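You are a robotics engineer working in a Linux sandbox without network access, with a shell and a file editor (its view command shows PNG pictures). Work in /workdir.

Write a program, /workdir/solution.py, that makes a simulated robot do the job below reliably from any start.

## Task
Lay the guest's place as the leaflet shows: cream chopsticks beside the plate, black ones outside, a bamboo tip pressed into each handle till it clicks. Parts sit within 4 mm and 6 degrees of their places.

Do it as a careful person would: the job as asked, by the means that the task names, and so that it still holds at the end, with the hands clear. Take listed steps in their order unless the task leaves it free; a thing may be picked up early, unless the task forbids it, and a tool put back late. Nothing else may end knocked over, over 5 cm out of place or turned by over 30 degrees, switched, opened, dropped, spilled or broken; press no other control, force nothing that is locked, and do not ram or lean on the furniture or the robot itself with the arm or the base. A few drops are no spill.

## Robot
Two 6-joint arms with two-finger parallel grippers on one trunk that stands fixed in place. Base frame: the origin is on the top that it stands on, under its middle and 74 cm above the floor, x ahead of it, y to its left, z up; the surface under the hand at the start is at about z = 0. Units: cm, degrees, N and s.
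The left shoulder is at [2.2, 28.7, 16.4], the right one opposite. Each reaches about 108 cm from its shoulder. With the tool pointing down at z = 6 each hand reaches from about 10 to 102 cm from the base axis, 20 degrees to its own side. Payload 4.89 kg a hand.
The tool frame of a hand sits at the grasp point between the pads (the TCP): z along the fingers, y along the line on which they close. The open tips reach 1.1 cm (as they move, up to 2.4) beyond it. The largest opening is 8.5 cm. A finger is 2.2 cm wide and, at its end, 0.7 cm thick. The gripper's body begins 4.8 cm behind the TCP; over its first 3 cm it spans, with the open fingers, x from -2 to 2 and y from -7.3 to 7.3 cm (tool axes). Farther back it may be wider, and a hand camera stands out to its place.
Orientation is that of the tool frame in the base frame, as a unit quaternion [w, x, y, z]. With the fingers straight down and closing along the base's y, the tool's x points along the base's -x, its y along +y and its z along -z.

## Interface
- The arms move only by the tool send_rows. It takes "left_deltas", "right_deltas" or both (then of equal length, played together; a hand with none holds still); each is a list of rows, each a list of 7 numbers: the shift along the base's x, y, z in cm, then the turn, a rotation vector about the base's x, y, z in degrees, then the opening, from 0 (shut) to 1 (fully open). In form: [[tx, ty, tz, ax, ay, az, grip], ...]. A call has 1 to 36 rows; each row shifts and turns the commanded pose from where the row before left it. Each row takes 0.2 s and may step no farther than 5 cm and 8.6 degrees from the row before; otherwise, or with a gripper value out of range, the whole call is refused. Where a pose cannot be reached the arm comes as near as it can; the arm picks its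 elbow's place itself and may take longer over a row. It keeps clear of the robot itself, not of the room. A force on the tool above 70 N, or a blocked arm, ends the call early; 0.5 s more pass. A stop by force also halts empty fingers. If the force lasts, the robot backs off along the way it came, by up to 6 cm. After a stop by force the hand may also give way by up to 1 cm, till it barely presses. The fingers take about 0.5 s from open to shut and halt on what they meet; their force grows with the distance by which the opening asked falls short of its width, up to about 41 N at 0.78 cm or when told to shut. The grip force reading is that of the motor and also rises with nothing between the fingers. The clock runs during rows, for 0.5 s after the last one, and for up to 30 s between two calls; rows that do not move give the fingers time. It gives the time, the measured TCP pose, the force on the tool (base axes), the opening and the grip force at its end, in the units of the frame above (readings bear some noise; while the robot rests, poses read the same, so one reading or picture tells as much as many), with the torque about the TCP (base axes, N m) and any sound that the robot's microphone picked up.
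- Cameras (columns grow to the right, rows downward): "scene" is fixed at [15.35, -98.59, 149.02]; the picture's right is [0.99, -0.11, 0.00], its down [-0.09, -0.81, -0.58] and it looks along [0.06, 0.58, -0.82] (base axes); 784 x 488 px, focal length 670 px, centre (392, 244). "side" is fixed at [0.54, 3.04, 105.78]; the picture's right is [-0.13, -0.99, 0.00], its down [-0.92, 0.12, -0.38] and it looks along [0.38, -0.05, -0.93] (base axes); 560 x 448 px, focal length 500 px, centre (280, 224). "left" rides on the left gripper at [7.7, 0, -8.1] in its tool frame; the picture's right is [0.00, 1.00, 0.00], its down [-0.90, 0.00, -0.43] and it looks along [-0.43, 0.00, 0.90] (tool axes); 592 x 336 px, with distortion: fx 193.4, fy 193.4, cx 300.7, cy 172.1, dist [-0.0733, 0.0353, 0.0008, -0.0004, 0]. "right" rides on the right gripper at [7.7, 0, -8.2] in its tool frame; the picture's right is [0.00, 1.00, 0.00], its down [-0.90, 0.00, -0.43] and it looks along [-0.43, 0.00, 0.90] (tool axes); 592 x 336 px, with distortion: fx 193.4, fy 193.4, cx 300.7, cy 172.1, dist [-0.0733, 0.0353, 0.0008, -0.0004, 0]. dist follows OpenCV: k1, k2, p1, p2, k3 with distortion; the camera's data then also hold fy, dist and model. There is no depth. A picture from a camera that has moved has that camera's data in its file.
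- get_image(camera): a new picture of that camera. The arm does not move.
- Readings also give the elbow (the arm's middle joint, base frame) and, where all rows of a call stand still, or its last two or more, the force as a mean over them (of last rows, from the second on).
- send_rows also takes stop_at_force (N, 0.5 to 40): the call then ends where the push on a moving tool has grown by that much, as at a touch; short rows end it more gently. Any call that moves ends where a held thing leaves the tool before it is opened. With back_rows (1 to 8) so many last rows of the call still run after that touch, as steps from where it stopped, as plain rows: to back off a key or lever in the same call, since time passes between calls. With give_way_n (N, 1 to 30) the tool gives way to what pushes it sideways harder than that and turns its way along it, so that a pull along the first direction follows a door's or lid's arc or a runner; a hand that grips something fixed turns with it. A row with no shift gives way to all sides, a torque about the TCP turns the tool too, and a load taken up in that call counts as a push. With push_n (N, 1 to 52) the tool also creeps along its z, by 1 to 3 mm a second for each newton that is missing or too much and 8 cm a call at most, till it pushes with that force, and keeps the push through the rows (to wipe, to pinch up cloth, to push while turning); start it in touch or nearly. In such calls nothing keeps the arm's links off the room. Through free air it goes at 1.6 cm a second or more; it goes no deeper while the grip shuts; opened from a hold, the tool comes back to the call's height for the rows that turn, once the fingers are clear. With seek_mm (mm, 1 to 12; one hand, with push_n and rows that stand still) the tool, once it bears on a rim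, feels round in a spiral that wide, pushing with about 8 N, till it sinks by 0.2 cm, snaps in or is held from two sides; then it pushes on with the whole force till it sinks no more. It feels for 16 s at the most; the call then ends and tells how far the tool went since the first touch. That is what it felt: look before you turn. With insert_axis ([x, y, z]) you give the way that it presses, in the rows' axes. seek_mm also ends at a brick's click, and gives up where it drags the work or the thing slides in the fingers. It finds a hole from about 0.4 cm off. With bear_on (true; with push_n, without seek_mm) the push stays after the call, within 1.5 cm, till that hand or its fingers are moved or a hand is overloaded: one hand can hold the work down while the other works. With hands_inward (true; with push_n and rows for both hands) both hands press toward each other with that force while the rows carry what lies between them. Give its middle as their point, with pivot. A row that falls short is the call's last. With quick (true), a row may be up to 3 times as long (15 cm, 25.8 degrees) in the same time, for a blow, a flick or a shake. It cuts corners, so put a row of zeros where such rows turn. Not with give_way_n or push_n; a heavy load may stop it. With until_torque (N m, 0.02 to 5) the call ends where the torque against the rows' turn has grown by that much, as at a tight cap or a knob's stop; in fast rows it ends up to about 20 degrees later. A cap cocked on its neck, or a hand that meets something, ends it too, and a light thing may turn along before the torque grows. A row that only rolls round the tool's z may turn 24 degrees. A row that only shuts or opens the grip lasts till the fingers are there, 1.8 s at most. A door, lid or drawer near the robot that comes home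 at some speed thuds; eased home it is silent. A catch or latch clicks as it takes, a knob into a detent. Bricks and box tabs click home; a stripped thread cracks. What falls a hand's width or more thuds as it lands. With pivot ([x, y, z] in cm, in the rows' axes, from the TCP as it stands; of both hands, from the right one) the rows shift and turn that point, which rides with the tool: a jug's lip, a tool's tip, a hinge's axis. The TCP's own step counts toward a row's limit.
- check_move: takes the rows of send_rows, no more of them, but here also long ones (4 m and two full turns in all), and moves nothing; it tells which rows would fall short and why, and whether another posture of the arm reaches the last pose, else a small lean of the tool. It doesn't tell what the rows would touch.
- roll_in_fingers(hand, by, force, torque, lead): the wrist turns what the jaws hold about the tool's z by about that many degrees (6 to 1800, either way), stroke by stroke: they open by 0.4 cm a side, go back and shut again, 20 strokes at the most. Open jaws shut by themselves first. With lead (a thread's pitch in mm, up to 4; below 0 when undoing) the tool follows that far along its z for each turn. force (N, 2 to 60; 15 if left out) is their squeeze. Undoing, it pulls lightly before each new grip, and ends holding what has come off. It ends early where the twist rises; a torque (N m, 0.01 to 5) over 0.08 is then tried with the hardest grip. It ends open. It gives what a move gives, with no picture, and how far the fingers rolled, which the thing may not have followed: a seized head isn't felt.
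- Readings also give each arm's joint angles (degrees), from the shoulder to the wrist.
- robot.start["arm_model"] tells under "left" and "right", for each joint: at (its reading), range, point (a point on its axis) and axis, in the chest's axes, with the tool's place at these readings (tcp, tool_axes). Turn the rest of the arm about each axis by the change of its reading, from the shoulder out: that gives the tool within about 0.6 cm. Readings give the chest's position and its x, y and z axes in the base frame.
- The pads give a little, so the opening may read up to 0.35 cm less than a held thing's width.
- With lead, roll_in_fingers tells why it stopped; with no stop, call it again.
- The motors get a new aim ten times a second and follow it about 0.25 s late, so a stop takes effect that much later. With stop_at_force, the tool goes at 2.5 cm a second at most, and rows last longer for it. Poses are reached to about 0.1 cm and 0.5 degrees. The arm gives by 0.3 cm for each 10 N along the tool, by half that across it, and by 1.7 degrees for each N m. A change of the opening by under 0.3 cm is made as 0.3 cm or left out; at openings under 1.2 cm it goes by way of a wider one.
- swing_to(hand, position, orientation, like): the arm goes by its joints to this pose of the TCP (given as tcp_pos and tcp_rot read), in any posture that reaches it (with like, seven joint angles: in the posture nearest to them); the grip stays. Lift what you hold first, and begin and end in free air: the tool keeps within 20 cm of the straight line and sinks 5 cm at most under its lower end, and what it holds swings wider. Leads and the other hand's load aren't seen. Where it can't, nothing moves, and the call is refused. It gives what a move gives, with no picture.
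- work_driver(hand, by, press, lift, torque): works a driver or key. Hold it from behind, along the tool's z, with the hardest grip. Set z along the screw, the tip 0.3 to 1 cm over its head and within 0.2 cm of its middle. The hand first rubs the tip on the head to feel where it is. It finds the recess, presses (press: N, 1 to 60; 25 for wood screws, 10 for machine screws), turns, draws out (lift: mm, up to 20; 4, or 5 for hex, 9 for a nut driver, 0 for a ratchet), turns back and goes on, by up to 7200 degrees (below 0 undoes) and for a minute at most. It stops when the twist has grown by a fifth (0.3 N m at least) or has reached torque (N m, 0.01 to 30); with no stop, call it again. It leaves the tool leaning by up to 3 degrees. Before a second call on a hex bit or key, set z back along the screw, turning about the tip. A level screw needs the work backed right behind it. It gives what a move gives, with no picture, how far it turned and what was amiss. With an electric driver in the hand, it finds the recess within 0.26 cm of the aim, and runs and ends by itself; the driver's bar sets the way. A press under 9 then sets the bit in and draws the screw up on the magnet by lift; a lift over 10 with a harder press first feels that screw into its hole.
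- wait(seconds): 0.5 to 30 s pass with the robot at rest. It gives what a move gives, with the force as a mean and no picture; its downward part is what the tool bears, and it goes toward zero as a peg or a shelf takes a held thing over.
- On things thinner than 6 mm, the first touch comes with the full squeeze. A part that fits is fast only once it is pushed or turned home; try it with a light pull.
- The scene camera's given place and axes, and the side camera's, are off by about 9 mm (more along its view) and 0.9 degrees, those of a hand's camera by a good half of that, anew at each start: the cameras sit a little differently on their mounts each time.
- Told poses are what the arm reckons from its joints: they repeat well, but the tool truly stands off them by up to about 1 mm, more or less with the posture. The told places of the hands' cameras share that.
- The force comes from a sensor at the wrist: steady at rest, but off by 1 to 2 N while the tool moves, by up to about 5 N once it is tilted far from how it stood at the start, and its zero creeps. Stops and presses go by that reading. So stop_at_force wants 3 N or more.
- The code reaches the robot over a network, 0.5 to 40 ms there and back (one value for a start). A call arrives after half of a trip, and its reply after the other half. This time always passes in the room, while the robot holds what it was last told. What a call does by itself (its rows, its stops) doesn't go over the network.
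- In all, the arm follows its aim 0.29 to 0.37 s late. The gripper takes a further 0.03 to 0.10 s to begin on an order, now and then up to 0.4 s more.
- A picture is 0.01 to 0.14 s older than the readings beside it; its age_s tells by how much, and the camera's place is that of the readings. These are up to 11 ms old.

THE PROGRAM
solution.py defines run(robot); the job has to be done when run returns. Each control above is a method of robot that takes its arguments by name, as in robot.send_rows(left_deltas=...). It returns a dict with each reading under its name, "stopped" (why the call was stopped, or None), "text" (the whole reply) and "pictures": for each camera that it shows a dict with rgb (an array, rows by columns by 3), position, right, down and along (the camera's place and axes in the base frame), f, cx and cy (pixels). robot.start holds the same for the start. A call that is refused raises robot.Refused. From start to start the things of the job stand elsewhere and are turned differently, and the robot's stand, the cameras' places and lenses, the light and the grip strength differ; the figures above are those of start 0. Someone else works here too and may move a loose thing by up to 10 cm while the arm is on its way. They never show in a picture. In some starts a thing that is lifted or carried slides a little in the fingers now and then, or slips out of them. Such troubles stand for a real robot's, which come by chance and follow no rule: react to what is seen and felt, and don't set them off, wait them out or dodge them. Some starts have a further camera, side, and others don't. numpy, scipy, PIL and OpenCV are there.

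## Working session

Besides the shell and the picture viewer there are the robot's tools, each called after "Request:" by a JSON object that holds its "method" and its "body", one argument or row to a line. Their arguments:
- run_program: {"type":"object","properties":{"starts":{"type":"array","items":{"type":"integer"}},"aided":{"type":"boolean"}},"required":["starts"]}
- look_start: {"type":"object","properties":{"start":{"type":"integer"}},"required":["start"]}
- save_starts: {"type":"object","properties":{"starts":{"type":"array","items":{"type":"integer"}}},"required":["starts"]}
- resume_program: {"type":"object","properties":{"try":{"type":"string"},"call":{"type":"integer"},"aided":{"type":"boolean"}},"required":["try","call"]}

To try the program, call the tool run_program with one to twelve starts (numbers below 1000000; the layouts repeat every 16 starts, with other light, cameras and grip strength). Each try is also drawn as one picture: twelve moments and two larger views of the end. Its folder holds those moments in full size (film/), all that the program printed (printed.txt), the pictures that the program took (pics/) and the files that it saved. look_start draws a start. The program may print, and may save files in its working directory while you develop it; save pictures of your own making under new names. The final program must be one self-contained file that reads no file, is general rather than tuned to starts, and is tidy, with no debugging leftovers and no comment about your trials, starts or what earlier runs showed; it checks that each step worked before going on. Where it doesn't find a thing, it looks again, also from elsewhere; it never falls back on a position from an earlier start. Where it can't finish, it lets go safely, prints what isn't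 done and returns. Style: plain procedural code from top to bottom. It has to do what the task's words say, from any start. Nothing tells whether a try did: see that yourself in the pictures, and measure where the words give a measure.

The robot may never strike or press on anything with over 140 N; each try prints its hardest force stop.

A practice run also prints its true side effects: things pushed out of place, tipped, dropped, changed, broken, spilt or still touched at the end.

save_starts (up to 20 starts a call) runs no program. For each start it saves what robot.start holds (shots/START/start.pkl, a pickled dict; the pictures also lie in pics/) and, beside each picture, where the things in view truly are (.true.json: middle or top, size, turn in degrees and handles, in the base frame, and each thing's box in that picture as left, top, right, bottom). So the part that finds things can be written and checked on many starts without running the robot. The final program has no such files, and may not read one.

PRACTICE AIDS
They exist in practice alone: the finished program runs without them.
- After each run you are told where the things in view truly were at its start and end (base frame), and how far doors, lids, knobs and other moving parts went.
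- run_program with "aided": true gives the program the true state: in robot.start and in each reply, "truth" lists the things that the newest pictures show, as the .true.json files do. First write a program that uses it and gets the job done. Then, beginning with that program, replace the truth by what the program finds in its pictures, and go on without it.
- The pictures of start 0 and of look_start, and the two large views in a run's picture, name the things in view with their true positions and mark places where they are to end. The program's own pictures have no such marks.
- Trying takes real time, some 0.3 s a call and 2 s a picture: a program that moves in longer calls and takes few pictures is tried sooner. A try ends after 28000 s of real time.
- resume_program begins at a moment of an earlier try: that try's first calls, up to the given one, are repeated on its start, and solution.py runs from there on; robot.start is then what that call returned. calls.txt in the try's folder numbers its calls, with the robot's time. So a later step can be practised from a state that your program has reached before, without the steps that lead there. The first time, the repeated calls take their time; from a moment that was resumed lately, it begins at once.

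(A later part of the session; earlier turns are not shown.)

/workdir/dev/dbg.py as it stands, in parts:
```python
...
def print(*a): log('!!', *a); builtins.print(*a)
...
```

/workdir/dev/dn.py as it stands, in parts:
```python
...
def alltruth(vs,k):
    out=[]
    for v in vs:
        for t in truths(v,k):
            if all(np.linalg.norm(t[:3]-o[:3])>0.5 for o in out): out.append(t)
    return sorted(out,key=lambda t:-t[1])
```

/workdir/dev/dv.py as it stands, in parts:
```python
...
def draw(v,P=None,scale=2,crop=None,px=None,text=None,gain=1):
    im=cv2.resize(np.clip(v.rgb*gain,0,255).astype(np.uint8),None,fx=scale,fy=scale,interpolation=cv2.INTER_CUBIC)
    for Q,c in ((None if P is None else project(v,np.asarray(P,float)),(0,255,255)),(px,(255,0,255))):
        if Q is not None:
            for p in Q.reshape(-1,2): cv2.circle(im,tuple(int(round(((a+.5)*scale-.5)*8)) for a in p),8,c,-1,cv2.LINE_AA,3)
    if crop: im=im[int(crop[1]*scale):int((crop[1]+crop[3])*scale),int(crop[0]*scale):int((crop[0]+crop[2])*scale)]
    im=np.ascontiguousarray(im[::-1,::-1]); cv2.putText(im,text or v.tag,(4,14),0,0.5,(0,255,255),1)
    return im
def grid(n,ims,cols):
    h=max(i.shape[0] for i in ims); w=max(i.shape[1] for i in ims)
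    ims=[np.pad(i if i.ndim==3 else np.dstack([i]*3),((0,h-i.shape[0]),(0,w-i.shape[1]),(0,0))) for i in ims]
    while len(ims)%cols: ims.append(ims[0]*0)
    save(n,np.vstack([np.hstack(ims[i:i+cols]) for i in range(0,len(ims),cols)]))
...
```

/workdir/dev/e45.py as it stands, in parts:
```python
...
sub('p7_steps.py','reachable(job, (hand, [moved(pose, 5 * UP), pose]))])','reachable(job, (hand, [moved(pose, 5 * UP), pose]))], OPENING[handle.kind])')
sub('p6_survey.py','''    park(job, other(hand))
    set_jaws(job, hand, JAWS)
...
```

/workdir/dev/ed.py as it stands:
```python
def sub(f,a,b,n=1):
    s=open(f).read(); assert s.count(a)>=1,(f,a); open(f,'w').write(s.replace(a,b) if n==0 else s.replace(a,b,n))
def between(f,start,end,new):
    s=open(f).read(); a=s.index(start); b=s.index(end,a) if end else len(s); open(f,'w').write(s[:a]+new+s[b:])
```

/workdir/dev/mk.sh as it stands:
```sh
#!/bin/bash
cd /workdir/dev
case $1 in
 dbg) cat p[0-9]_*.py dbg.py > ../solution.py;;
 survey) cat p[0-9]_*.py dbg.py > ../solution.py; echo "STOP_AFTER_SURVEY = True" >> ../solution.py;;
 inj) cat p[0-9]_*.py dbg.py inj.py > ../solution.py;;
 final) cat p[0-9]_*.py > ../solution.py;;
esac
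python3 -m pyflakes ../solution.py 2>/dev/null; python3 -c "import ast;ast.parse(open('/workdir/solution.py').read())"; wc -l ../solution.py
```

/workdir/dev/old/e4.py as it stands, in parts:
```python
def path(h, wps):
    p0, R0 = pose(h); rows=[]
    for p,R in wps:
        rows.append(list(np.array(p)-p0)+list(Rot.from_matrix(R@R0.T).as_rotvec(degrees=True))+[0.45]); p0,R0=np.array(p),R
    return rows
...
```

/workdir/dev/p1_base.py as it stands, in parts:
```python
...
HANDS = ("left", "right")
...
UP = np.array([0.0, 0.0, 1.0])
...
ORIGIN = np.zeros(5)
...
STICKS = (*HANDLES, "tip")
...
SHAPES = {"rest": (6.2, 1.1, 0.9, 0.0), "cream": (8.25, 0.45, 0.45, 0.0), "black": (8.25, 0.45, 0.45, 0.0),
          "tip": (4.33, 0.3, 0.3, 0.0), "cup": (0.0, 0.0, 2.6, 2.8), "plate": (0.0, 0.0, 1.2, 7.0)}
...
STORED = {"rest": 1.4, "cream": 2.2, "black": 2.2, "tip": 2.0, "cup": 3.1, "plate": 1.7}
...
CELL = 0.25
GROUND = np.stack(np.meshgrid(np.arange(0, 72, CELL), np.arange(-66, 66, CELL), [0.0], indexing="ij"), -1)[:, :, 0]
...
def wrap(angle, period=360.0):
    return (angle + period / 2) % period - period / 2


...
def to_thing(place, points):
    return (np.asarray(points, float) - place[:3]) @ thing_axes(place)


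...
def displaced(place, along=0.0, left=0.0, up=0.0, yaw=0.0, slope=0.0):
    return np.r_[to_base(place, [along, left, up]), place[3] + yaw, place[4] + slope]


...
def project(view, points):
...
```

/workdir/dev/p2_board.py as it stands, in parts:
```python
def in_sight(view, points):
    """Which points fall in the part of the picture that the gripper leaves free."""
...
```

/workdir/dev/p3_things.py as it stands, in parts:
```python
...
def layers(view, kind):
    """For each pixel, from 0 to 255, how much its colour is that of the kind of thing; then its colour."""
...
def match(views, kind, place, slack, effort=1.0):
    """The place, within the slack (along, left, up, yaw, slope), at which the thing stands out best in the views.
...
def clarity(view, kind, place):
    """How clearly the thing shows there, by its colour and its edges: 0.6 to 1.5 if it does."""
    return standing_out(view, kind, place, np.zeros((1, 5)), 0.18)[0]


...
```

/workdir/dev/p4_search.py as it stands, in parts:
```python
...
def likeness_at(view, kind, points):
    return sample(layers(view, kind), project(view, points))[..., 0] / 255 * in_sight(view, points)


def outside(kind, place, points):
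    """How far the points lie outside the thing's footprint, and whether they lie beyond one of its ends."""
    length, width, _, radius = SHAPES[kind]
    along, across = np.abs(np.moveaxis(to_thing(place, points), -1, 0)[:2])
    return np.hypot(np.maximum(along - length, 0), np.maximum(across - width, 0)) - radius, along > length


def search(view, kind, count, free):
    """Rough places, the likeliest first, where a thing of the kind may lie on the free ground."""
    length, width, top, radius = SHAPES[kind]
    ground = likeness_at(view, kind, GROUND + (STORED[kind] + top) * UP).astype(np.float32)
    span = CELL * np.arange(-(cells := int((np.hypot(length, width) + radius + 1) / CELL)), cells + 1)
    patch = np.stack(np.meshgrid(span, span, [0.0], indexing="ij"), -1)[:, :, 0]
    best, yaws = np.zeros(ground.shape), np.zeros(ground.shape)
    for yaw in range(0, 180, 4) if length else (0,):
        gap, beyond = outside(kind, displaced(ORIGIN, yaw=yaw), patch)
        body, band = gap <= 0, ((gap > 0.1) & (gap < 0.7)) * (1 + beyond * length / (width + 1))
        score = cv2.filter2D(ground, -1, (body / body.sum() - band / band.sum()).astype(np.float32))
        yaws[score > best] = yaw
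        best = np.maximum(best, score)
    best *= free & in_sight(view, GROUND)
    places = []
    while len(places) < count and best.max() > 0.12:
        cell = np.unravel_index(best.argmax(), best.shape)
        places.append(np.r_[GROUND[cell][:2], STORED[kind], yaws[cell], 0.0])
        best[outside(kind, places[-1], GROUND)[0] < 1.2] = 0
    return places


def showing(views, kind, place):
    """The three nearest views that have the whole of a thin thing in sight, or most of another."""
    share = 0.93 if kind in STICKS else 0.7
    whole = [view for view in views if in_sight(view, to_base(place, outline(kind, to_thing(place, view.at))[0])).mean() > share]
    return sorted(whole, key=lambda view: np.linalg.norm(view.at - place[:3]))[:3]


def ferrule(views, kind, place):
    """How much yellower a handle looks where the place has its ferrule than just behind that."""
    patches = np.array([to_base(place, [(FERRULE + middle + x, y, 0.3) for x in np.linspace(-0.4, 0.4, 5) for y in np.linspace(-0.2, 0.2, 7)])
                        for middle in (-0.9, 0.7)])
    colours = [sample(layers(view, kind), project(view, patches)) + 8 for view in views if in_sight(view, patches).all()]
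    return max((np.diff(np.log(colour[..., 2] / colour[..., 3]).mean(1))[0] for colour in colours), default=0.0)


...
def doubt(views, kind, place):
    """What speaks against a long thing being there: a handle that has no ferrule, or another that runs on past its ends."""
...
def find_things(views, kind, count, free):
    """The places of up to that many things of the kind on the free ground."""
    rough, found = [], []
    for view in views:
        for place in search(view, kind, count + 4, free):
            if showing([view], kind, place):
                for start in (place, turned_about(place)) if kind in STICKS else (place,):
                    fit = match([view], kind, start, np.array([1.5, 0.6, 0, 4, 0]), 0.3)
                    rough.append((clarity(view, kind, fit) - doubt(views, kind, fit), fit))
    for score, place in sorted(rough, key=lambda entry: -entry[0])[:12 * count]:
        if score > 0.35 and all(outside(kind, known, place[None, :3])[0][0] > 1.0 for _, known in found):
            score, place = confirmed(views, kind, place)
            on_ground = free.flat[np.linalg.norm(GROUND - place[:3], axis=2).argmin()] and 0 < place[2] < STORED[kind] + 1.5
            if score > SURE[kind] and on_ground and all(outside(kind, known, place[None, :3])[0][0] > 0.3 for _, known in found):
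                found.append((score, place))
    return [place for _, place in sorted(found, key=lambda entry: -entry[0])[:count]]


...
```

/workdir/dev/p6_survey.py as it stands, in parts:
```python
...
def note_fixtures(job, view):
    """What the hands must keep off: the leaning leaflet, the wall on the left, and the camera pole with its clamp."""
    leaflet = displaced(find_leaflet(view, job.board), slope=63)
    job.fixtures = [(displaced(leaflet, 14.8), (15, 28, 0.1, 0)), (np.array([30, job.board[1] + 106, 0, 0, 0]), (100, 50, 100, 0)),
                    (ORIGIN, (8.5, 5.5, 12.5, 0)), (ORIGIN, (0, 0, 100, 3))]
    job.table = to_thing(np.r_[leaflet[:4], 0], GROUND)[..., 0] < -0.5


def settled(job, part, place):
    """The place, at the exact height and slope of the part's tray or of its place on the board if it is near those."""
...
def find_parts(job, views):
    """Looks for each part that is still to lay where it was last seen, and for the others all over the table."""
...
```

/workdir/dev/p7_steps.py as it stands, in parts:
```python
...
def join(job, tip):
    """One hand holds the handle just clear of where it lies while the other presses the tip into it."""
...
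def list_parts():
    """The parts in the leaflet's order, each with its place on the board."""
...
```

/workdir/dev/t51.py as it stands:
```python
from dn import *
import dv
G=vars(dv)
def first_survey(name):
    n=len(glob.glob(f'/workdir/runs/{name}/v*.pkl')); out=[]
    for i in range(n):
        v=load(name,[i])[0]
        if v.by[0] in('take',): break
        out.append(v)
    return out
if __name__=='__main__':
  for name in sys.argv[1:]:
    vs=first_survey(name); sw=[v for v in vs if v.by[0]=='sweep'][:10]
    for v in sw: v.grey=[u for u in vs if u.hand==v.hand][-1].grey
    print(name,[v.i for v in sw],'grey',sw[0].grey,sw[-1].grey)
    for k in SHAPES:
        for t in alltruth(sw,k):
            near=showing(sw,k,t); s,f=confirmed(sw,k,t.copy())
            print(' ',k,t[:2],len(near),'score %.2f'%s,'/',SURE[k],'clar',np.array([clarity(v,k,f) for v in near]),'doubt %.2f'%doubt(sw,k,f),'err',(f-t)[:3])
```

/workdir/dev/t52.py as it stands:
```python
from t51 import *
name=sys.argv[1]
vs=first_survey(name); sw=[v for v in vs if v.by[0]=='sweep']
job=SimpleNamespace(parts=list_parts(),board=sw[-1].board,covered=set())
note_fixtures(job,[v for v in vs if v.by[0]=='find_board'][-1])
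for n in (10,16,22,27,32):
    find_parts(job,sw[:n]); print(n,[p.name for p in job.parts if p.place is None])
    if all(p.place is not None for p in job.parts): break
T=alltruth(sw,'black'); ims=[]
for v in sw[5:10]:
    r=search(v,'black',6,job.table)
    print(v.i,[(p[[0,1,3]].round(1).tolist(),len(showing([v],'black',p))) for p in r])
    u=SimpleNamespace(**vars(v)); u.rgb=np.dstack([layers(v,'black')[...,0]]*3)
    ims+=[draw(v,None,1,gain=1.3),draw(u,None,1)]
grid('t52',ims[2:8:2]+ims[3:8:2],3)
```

```bash
cd /workdir/dev; cp p4_search.py bak/p4_search_v5.py; cp p6_survey.py bak/p6_survey_v5.py; python3 - <<'E'
from ed import *
sub('p4_search.py','''def search(view, kind, count, free):
    """Rough places, the likeliest first, where a thing of the kind may lie on the free ground."""''','''def search(view, kind, free):
    """Yields rough places, the likeliest first, where the view may show a thing of the kind on the free ground."""''')
sub('p4_search.py','''    places = []
    while len(places) < count and best.max() > 0.12:
        cell = np.unravel_index(best.argmax(), best.shape)
        places.append(np.r_[GROUND[cell][:2], STORED[kind], yaws[cell], 0.0])
        best[outside(kind, places[-1], GROUND)[0] < 1.2] = 0
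    return places
''','''    while best.max() > 0.12:
        cell = np.unravel_index(best.argmax(), best.shape)
        place = np.r_[GROUND[cell][:2], STORED[kind], yaws[cell], 0.0]
        best[outside(kind, place, GROUND)[0] < 1.2] = 0
        if showing([view], kind, place):
            yield place
''')
sub('p4_search.py','''        for place in search(view, kind, count + 4, free):
            if showing([view], kind, place):
                for start in (place, turned_about(place)) if kind in STICKS else (place,):
                    fit = match([view], kind, start, np.array([1.5, 0.6, 0, 4, 0]), 0.3)
                    rough.append((clarity(view, kind, fit) - doubt(views, kind, fit), fit))
''','''        for place in islice(search(view, kind, free), count + 5):
            for start in (place, turned_about(place)) if kind in STICKS else (place,):
                fit = match([view], kind, start, np.array([1.5, 0.6, 0, 4, 0]), 0.3)
                rough.append((clarity(view, kind, fit) - doubt(views, kind, fit), fit))
''')
sub('p6_survey.py','''    job.table = to_thing(np.r_[leaflet[:4], 0], GROUND)[..., 0] < -0.5
''','''    job.table = to_thing(np.r_[leaflet[:4], 0], GROUND)[..., 0] < -0.5
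    for foot in (ORIGIN, *map(shoulder, HANDS)):
        job.table &= np.linalg.norm(GROUND[..., :2] - foot[:2], axis=2) > 9
''')
E
cat dv.py | head -30; cat dn.py; sed -i 's/r=search(v,.black.,6,job.table)/r=list(islice(search(v,"black",job.table),12))/' t52.py; time python3 t52.py 035_start41
```

```text
import pickle, glob, sys, os, time
import numpy as np, cv2
from types import SimpleNamespace
_src=''.join(open(f).read() for f in sorted(glob.glob('/workdir/dev/p[0-9]_*.py')))
exec(compile(_src,'sol','exec'),globals())
np.set_printoptions(precision=2, suppress=True, linewidth=170)
def rdir(r): return glob.glob(f'/workdir/runs/{int(r):03d}_*')[0]
def V(r,i):
    d=pickle.load(open(f'{rdir(r)}/v{i:03d}.pkl','rb')); v=SimpleNamespace(**d); v.rgb=v.rgb.astype(np.float32); v.mounts=d['mount']; v.mount=d['mount'][v.hand]; v.tag=f'{r}/{i}'
    return mounted(v,v.mount)
def nviews(r): return len(glob.glob(rdir(r)+'/v*.pkl'))
def save(n,im): cv2.imwrite(f'/workdir/view/{n}.png',np.ascontiguousarray(np.clip(im,0,255).astype(np.uint8)[...,::-1]) if im.ndim==3 else np.clip(im,0,255).astype(np.uint8))
def draw(v,P=None,scale=2,crop=None,px=None,text=None,gain=1):
    im=cv2.resize(np.clip(v.rgb*gain,0,255).astype(np.uint8),None,fx=scale,fy=scale,interpolation=cv2.INTER_CUBIC)
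    for Q,c in ((None if P is None else project(v,np.asarray(P,float)),(0,255,255)),(px,(255,0,255))):
        if Q is not None:
            for p in Q.reshape(-1,2): cv2.circle(im,tuple(int(round(((a+.5)*scale-.5)*8)) for a in p),8,c,-1,cv2.LINE_AA,3)
    if crop: im=im[int(crop[1]*scale):int((crop[1]+crop[3])*scale),int(crop[0]*scale):int((crop[0]+crop[2])*scale)]
    im=np.ascontiguousarray(im[::-1,::-1]); cv2.putText(im,text or v.tag,(4,14),0,0.5,(0,255,255),1)
    return im
def grid(n,ims,cols):
    h=max(i.shape[0] for i in ims); w=max(i.shape[1] for i in ims)
    ims=[np.pad(i if i.ndim==3 else np.dstack([i]*3),((0,h-i.shape[0]),(0,w-i.shape[1]),(0,0))) for i in ims]
    while len(ims)%cols: ims.append(ims[0]*0)
    save(n,np.vstack([np.hstack(ims[i:i+cols]) for i in range(0,len(ims),cols)]))
def ortho(v,place,hx,hy,res,z=0):
    x,y=np.meshgrid(np.arange(-hx*res,hx*res+1)/res,np.arange(hy*res,-hy*res-1,-1)/res)
    P=to_base(np.asarray(place,float),np.stack([x,y,0*x+z],-1))
    px=project(v,P).astype(np.float32)
    return cv2.remap(v.rgb,px,None,cv2.INTER_CUBIC)
"""new data sets"""
from dv import *
def load(name, idx=None):
    n=len(glob.glob(f'/workdir/runs/{name}/v*.pkl'))
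    vs=[V2(name,i) for i in (range(n) if idx is None else idx)]
    for v,i in zip(vs,range(n) if idx is None else idx): v.layers={}; v.i=i
    return vs
def show(v,k,f,size=130,scale=3,like=False,text=None,gain=1.3):
    e=edges_in(v,k,f); c=project(v,f[:3]) if not len(e.pixels) else (e.pixels.min(0)+e.pixels.max(0))/2
    w,h=(size,size) if np.isscalar(size) else size
    crop=(int(np.clip(c[0]-w/2,0,592-w)),int(np.clip(c[1]-h/2,0,336-h)),w,h)
    if like:
        u=SimpleNamespace(**vars(v)); u.rgb=np.dstack([layers(v,k)[...,0]]*3); return draw(u,None,scale,crop,text=text)
    return draw(v,None,scale,crop,px=e.pixels if len(e.pixels) else None,text=text,gain=gain)
def alltruth(vs,k):
    out=[]
    for v in vs:
        for t in truths(v,k):
            if all(np.linalg.norm(t[:3]-o[:3])>0.5 for o in out): out.append(t)
    return sorted(out,key=lambda t:-t[1])
10 ['black handle 4']
16 ['black handle 4']
22 ['black handle 4']
27 ['black handle 4']
32 []
15 [([36.2, -10.8, 0.0], 1), ([36.0, -8.2, 0.0], 1), ([31.2, -26.5, 176.0], 1), ([47.5, 9.8, 92.0], 1), ([37.5, -20.2, 88.0], 1), ([43.0, -13.0, 88.0], 1), ([40.5, -13.8, 64.0], 1), ([39.2, -20.2, 64.0], 1), ([9.0, -0.5, 132.0], 1), ([31.2, -24.5, 12.0], 1), ([40.5, -21.8, 132.0], 1), ([35.8, -13.5, 108.0], 1)]
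16 [([41.5, -11.8, 0.0], 1), ([37.2, -25.5, 88.0], 1), ([9.0, 0.2, 152.0], 1), ([41.5, -9.0, 0.0], 1), ([1.2, -25.8, 20.0], 1), ([48.0, -0.2, 92.0], 1), ([41.0, -25.8, 88.0], 1), ([31.0, -25.2, 88.0], 1), ([9.0, -1.8, 104.0], 1), ([38.2, -35.2, 176.0], 1), ([38.0, -13.5, 88.0], 1), ([43.0, -13.5, 88.0], 1)]
17 [([8.5, -27.5, 124.0], 1), ([5.8, -29.0, 116.0], 1), ([37.2, -26.0, 88.0], 1), ([5.0, -32.5, 76.0], 1), ([3.5, -30.8, 104.0], 1), ([41.5, -9.5, 0.0], 1), ([10.0, -26.2, 116.0], 1), ([33.0, -31.0, 0.0], 1), ([37.0, -35.8, 176.0], 1), ([2.0, -31.8, 104.0], 1), ([42.2, -26.0, 84.0], 1), ([42.5, -12.5, 0.0], 1)]
18 [([24.8, -31.2, 176.0], 1), ([14.8, -36.0, 84.0], 1), ([9.0, -31.2, 28.0], 1), ([10.8, -32.2, 12.0], 1), ([8.2, -29.8, 160.0], 1), ([11.5, -28.0, 20.0], 1), ([8.0, -27.5, 168.0], 1), ([25.0, -26.0, 0.0], 1), ([37.2, -49.0, 0.0], 1), ([10.5, -26.2, 132.0], 1), ([37.5, -23.2, 88.0], 1), ([13.0, -33.5, 124.0], 1)]
19 [([8.2, -31.2, 160.0], 1), ([16.5, -31.0, 176.0], 1), ([17.8, -26.2, 0.0], 1), ([26.0, -31.2, 0.0], 1), ([36.0, -49.8, 0.0], 1), ([15.0, -43.0, 76.0], 1), ([13.2, -35.0, 124.0], 1), ([8.5, -33.2, 4.0], 1), ([16.8, -43.2, 76.0], 1), ([17.0, -29.2, 160.0], 1), ([27.8, -26.8, 176.0], 1), ([45.8, -30.5, 88.0], 1)]
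real	1m31.872s
user	2m25.288s
sys	0m1.846s
```

```bash
cd /workdir/dev; cat > t53.py <<'E'
from t51 import *
name=sys.argv[1]
vs=first_survey(name); sw=[v for v in vs if v.by[0]=='sweep']
T=alltruth(sw,'black'); print(T); ims=[]
for v in sw[5:10]:
    for t in T:
        sh=len(showing([v],'black',t))
        print(v.i,t[:2],'showing',sh,'clar %.2f'%clarity(v,'black',t),'ferr %.2f'%ferrule([v],'black',t), 'grey',v.grey)
for v in sw[7:10]:
    c=project(v,(T[0][:3]+T[1][:3])/2)
    crop=(int(np.clip(c[0]-110,0,592-220)),int(np.clip(c[1]-75,0,336-150)),220,150)
    ims.append(draw(v,None,2,crop,gain=2.0))
for v in sw[7:10]:
    c=project(v,(T[0][:3]+T[1][:3])/2)
    crop=(int(np.clip(c[0]-110,0,592-220)),int(np.clip(c[1]-75,0,336-150)),220,150)
    u=SimpleNamespace(**vars(v)); u.rgb=np.dstack([layers(v,'black')[...,0]]*3)
    ims.append(draw(u,None,2,crop))
grid('t53',ims,3)
E
python3 t53.py 035_start41
```

```text
[array([ 24.5, -26.4,   2.2,  -3. ,   0. ]), array([ 24.3, -31.4,   2.2,  -3. ,   0. ])]
15 [ 24.5 -26.4] showing 0 clar 0.80 ferr 0.50 grey [102.42  98.31  82.31]
15 [ 24.3 -31.4] showing 0 clar 0.00 ferr 0.00 grey [102.42  98.31  82.31]
16 [ 24.5 -26.4] showing 0 clar 0.76 ferr 0.53 grey [102.42  98.31  82.31]
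16 [ 24.3 -31.4] showing 0 clar 0.78 ferr 0.55 grey [102.42  98.31  82.31]
17 [ 24.5 -26.4] showing 0 clar 1.01 ferr 0.67 grey [102.42  98.31  82.31]
17 [ 24.3 -31.4] showing 0 clar 0.97 ferr 0.51 grey [102.42  98.31  82.31]
18 [ 24.5 -26.4] showing 1 clar 0.85 ferr 0.32 grey [102.42  98.31  82.31]
18 [ 24.3 -31.4] showing 1 clar 1.05 ferr 0.65 grey [102.42  98.31  82.31]
19 [ 24.5 -26.4] showing 1 clar 0.90 ferr -0.03 grey [102.42  98.31  82.31]
19 [ 24.3 -31.4] showing 1 clar 1.00 ferr -0.04 grey [102.42  98.31  82.31]
```

View /workdir/view/t53.png

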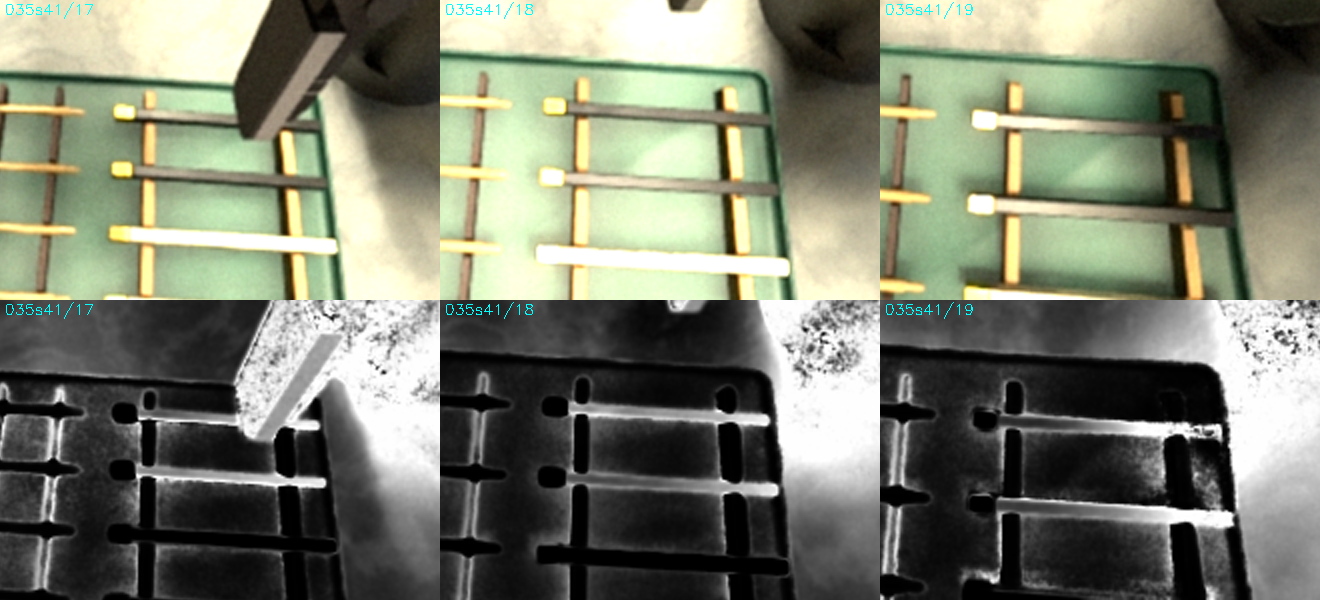

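```bash
cd /workdir/dev; nproc; cat > t54.py <<'E'
from t51 import *
import multiprocessing as mp
cv2.setNumThreads(1)
def search2(view, kind, free, hat):
    length, width, top, radius = SHAPES[kind]
    ground = likeness_at(view, kind, GROUND + (STORED[kind] + top) * UP).astype(np.float32)
    if hat: ground = cv2.morphologyEx(ground, cv2.MORPH_TOPHAT, np.ones((hat, hat)))
    span = CELL * np.arange(-(cells := int((np.hypot(length, width) + radius + 1) / CELL)), cells + 1)
    patch = np.stack(np.meshgrid(span, span, [0.0], indexing="ij"), -1)[:, :, 0]
    best, yaws = np.zeros(ground.shape), np.zeros(ground.shape)
    for yaw in range(0, 180, 4) if length else (0,):
        gap, beyond = outside(kind, displaced(ORIGIN, yaw=yaw), patch)
        body, band = gap <= 0, ((gap > 0.1) & (gap < 0.7)) * (1 + beyond * length / (width + 1))
        score = cv2.filter2D(ground, -1, (body / body.sum() - band / band.sum()).astype(np.float32))
        yaws[score > best] = yaw
        best = np.maximum(best, score)
    best *= free & in_sight(view, GROUND)
    while best.max() > 0.12:
        cell = np.unravel_index(best.argmax(), best.shape)
        place = np.r_[GROUND[cell][:2], STORED[kind], yaws[cell], 0.0]
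        best[outside(kind, place, GROUND)[0] < 1.2] = 0
        if showing([view], kind, place):
            yield place
def one(name):
    vs=first_survey(name); sw=[v for v in vs if v.by[0]=='sweep'][:10]
    job=SimpleNamespace(parts=list_parts(),board=sw[-1].board,covered=set())
    note_fixtures(job,[v for v in vs if v.by[0]=='find_board'][-1])
    out=[]
    for kind in sys.argv[1].split(','):
        T=alltruth(sw,kind); res={}
        for hat in (0,9):
            ranks=[[] for t in T]
            for v in sw:
                ts=[i for i,t in enumerate(T) if showing([v],kind,t)]
                if not ts: continue
                P=list(islice(search2(v,kind,job.table,hat),14))
                for i in ts:
                    d=[np.abs(to_thing(T[i],p[:3])) for p in P]
                    ranks[i].append(next((k+1 for k,e in enumerate(d) if e[0]<2 and e[1]<0.7 and abs(wrap(P[k][3]-T[i][3],180))<6),99))
            res[hat]=[sorted(r)[:2] for r in ranks]
        out.append(f'{kind} {res[0]} -> {res[9]}')
    return name[:3]+name[9:]+' '+' | '.join(out).replace(', ',',')
names=sorted(os.path.basename(p) for pat in sys.argv[2:] for p in glob.glob('/workdir/runs/'+pat))
with mp.Pool(4) as p:
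    for r in p.imap(one,names): print(r,flush=True)
E
time python3 t54.py black '034_*' '035_*' '028_*'
```

```text
2
02811 black [[1,1],[1,3]] -> [[1,1],[1,2]]
02812 black [[2,2],[1,1]] -> [[2,2],[1,1]]
02813 black [[1,3],[1,4]] -> [[1,1],[1,2]]
02815 black [[2,7],[1,3]] -> [[1,2],[1,2]]
0285 black [[1,2],[1,3]] -> [[1,1],[1,2]]
0286 black [[2,3],[1,6]] -> [[1,3],[1,2]]
0288 black [[4,4],[1,3]] -> [[2,2],[1,1]]
0289 black [[1,3],[1,7]] -> [[1,2],[1,99]]
0340 black [[2,3],[1,3]] -> [[2,2],[1,1]]
03410 black [[1,2],[1,4]] -> [[1,1],[1,2]]
03412 black [[2,99],[1,2]] -> [[1,2],[1,2]]
03414 black [[1,1],[1,1]] -> [[1,1],[1,2]]
0342 black [[1,1],[1,8]] -> [[1,1],[1,2]]
03428 black [[2,2],[1,3]] -> [[2,2],[1,1]]
03430 black [[1,1],[1,1]] -> [[1,1],[1,2]]
0344 black [[1,2],[1,2]] -> [[1,2],[1,1]]
03532 black [[2,2],[1,3]] -> [[1,2],[1,2]]
03533 black [[1,1],[1,1]] -> [[1,1],[1,1]]
03535 black [[2,2],[1,1]] -> [[2,2],[1,1]]
03537 black [[1,2],[1,4]] -> [[1,1],[1,2]]
03538 black [[1,2],[1,4]] -> [[1,2],[1,2]]
03539 black [[1,1],[1,2]] -> [[1,1],[1,1]]
03540 black [[2,99],[1,2]] -> [[2,2],[1,1]]
03541 black [[8,99],[1,4]] -> [[2,2],[1,1]]
03543 black [[1,1],[1,3]] -> [[1,1],[1,2]]
03544 black [[2,3],[1,1]] -> [[2,2],[1,1]]
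real	0m34.079s
user	1m0.918s
sys	0m5.994s
```

```bash
cd /workdir/dev; time python3 t54.py cream,tip '034_*' '035_*' '028_*'
```

```text
02811 cream [[1,1],[1,2]] -> [[1,1],[1,2]] | tip [[1,1],[2,3],[2,3],[1,4]] -> [[1,1],[2,3],[2,2],[1,4]]
02812 cream [[1,2],[1,2]] -> [[1,1],[2,2]] | tip [[1,2],[1,1],[1,5],[2,2]] -> [[1,2],[1,1],[1,4],[2,2]]
02813 cream [[1,2],[1,1]] -> [[1,1],[1,2]] | tip [[2,3],[1,4],[1,2],[1,2]] -> [[2,3],[1,4],[1,2],[1,2]]
02815 cream [[2,2],[1,1]] -> [[1,2],[1,1]] | tip [[2,2],[1,2],[1,1],[3,3]] -> [[2,2],[1,2],[1,1],[3,3]]
0285 cream [[1,1],[1,2]] -> [[1,1],[2,2]] | tip [[1,2],[1,3],[2,3],[1,4]] -> [[1,2],[1,3],[2,3],[1,4]]
0286 cream [[1,2],[1,2]] -> [[1,2],[1,2]] | tip [[1,4],[1,2],[1,1],[1,2]] -> [[1,4],[1,2],[1,1],[1,2]]
0288 cream [[1,2],[1,2]] -> [[1,2],[1,2]] | tip [[1,1],[3,4],[1,2],[2,3]] -> [[1,1],[2,4],[1,2],[2,3]]
0289 cream [[1,1],[1,2]] -> [[1,1],[1,2]] | tip [[2,2],[1,2],[2,3],[1,2]] -> [[1,2],[1,2],[2,3],[1,2]]
0340 cream [[1,2],[1,2]] -> [[1,2],[1,2]] | tip [[2,4],[1,1],[1,3],[2,2]] -> [[2,4],[1,2],[1,3],[1,2]]
03410 cream [[1,1],[1,2]] -> [[1,1],[1,1]] | tip [[2,2],[1,3],[1,2],[1,3]] -> [[2,2],[1,4],[1,2],[1,3]]
03412 cream [[2,2],[1,1]] -> [[1,1],[2,2]] | tip [[1,2],[1,2],[1,1],[2,3]] -> [[1,2],[1,2],[1,1],[2,3]]
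03414 cream [[2,2],[1,1]] -> [[2,2],[1,1]] | tip [[1,4],[2,3],[1,2],[1,2]] -> [[1,4],[2,3],[1,2],[1,2]]
0342 cream [[1,1],[2,2]] -> [[1,1],[2,2]] | tip [[2,2],[3,4],[1,3],[1,2]] -> [[1,2],[3,4],[1,2],[1,2]]
03428 cream [[1,1],[2,2]] -> [[1,1],[2,2]] | tip [[1,3],[1,4],[2,2],[1,2]] -> [[1,3],[1,4],[2,2],[1,3]]
03430 cream [[2,2],[1,1]] -> [[2,2],[1,1]] | tip [[1,2],[1,2],[2,3],[1,1]] -> [[1,2],[1,3],[2,2],[1,1]]
0344 cream [[1,2],[1,1]] -> [[1,2],[1,1]] | tip [[1,1],[2,4],[1,2],[1,2]] -> [[1,1],[2,4],[1,2],[1,2]]
03532 cream [[2,3],[1,2]] -> [[2,3],[1,2]] | tip [[1,2],[1,4],[1,3],[1,2]] -> [[1,2],[1,4],[1,3],[1,2]]
03533 cream [[1,1],[1,1]] -> [[1,2],[1,1]] | tip [[1,2],[1,3],[2,2],[1,4]] -> [[1,1],[1,3],[2,2],[1,4]]
03535 cream [[1,2],[1,2]] -> [[1,1],[2,2]] | tip [[1,3],[2,2],[1,1],[1,2]] -> [[1,3],[2,2],[1,1],[1,2]]
03537 cream [[1,2],[1,1]] -> [[1,2],[1,1]] | tip [[1,1],[1,4],[2,2],[1,3]] -> [[1,1],[1,4],[2,2],[1,3]]
03538 cream [[2,99],[1,99]] -> [[2,99],[1,99]] | tip [[2,2],[4,4],[1,2],[1,3]] -> [[2,2],[4,4],[1,2],[1,3]]
03539 cream [[1,1],[2,2]] -> [[1,1],[1,2]] | tip [[1,1],[1,2],[2,3],[1,2]] -> [[1,1],[1,2],[2,3],[1,2]]
03540 cream [[1,2],[1,2]] -> [[1,2],[1,2]] | tip [[1,2],[1,2],[1,3],[2,2]] -> [[1,2],[1,2],[1,2],[2,2]]
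03541 cream [[1,1],[2,2]] -> [[1,2],[1,2]] | tip [[1,1],[1,2],[1,2],[2,4]] -> [[1,1],[1,2],[1,2],[2,4]]
03543 cream [[1,1],[2,2]] -> [[1,1],[2,2]] | tip [[1,3],[1,2],[1,2],[1,1]] -> [[1,3],[1,2],[1,2],[1,1]]
03544 cream [[1,2],[1,2]] -> [[1,1],[2,2]] | tip [[1,2],[2,4],[2,2],[2,3]] -> [[1,2],[2,4],[2,2],[2,3]]
real	1m31.081s
user	2m42.286s
sys	0m15.691s
```

```bash
cd /workdir/dev; python3 - <<'E'
from ed import *
sub('p4_search.py','''.astype(np.float32)
    span = CELL''','''.astype(np.float32)
    if kind in STICKS:  # broad patches, such as shadows, are not thin things
        ground = cv2.morphologyEx(ground, cv2.MORPH_TOPHAT, np.ones((9, 9)))
    span = CELL''')
sub('p4_search.py','count + 5):','count + 4):')
E
cat > t55.py <<'E'
from t51 import *
import multiprocessing as mp
cv2.setNumThreads(1)
def one(name):
    vs=first_survey(name); sw=[v for v in vs if v.by[0]=='sweep']
    job=SimpleNamespace(parts=list_parts(),board=sw[-1].board,covered=set())
    note_fixtures(job,[v for v in vs if v.by[0]=='find_board'][-1])
    t=time.process_time()
    find_parts(job,sw[:10]); errs=[]
    for p in job.parts:
        T=alltruth(sw,p.kind)
        if p.place is None: errs.append('MISSING '+p.name); continue
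        tt=min(T,key=lambda t:np.linalg.norm(t[:3]-p.place[:3])); e=np.linalg.norm(tt[:3]-p.place[:3])
        if e>0.45 or p.kind in STICKS and abs(wrap(tt[3]-p.place[3]))>4: errs.append('%s %.2f %.0f'%(p.name,e,wrap(tt[3]-p.place[3])))
    return f'{name} n={len(sw)} cpu {time.process_time()-t:.0f} {errs}'
names=sorted(os.path.basename(p) for pat in sys.argv[1:] for p in glob.glob('/workdir/runs/'+pat))
with mp.Pool(2) as p:
    for r in p.imap(one,names): print(r,flush=True)
E
time python3 t55.py '034_*' '035_*' '028_*'
```

```text
028_start11 n=10 cpu 46 []
028_start12 n=10 cpu 43 []
028_start13 n=10 cpu 44 []
028_start15 n=10 cpu 41 []
028_start5 n=16 cpu 49 ['MISSING cup']
028_start6 n=10 cpu 51 []
028_start8 n=10 cpu 49 []
028_start9 n=10 cpu 43 []
034_start0 n=10 cpu 46 []
034_start10 n=10 cpu 50 []
034_start12 n=10 cpu 43 []
034_start14 n=10 cpu 52 []
034_start2 n=10 cpu 45 []
034_start28 n=30 cpu 43 []
034_start30 n=10 cpu 51 []
034_start4 n=10 cpu 44 ['black handle 4 0.61 -0']
035_start32 n=10 cpu 47 []
035_start33 n=10 cpu 51 []
035_start35 n=10 cpu 44 []
035_start37 n=10 cpu 44 []
035_start38 n=10 cpu 47 []
035_start39 n=10 cpu 50 []
035_start40 n=10 cpu 41 []
035_start41 n=32 cpu 42 []
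Still running in the background as job /tmp/bash_jobs.1000/2d344dcb95b9 (pid 10572).
```

```bash
sleep 45; tail -n 6 /tmp/bash_jobs.1000/2d344dcb95b9/stdout; cd /workdir/dev; ./mk.sh final; grep -n "debug\|TODO\|start0\|pickle\|open(" ../solution.py
```

```text
035_start38 n=10 cpu 47 []
035_start39 n=10 cpu 50 []
035_start40 n=10 cpu 41 []
035_start41 n=32 cpu 42 []
035_start43 n=10 cpu 41 []
035_start44 n=10 cpu 41 []
1294 ../solution.py
```

```bash
cd /workdir/runs; ls 035_start41 | grep -v "^v[0-9]" ; ls 035_start41/film | head -20; ls /workdir
```

```text
calls.txt
film
film.png
log.txt
pics
printed.txt
solution.py
00_0s.png
01_27s.png
02_61s.png
03_107s.png
04_137s.png
05_178s.png
06_247s.png
07_308s.png
08_384s.png
09_484s.png
10_629s.png
11_710s.png
dev
pics
runs
shots
solution.py
start0
view
```

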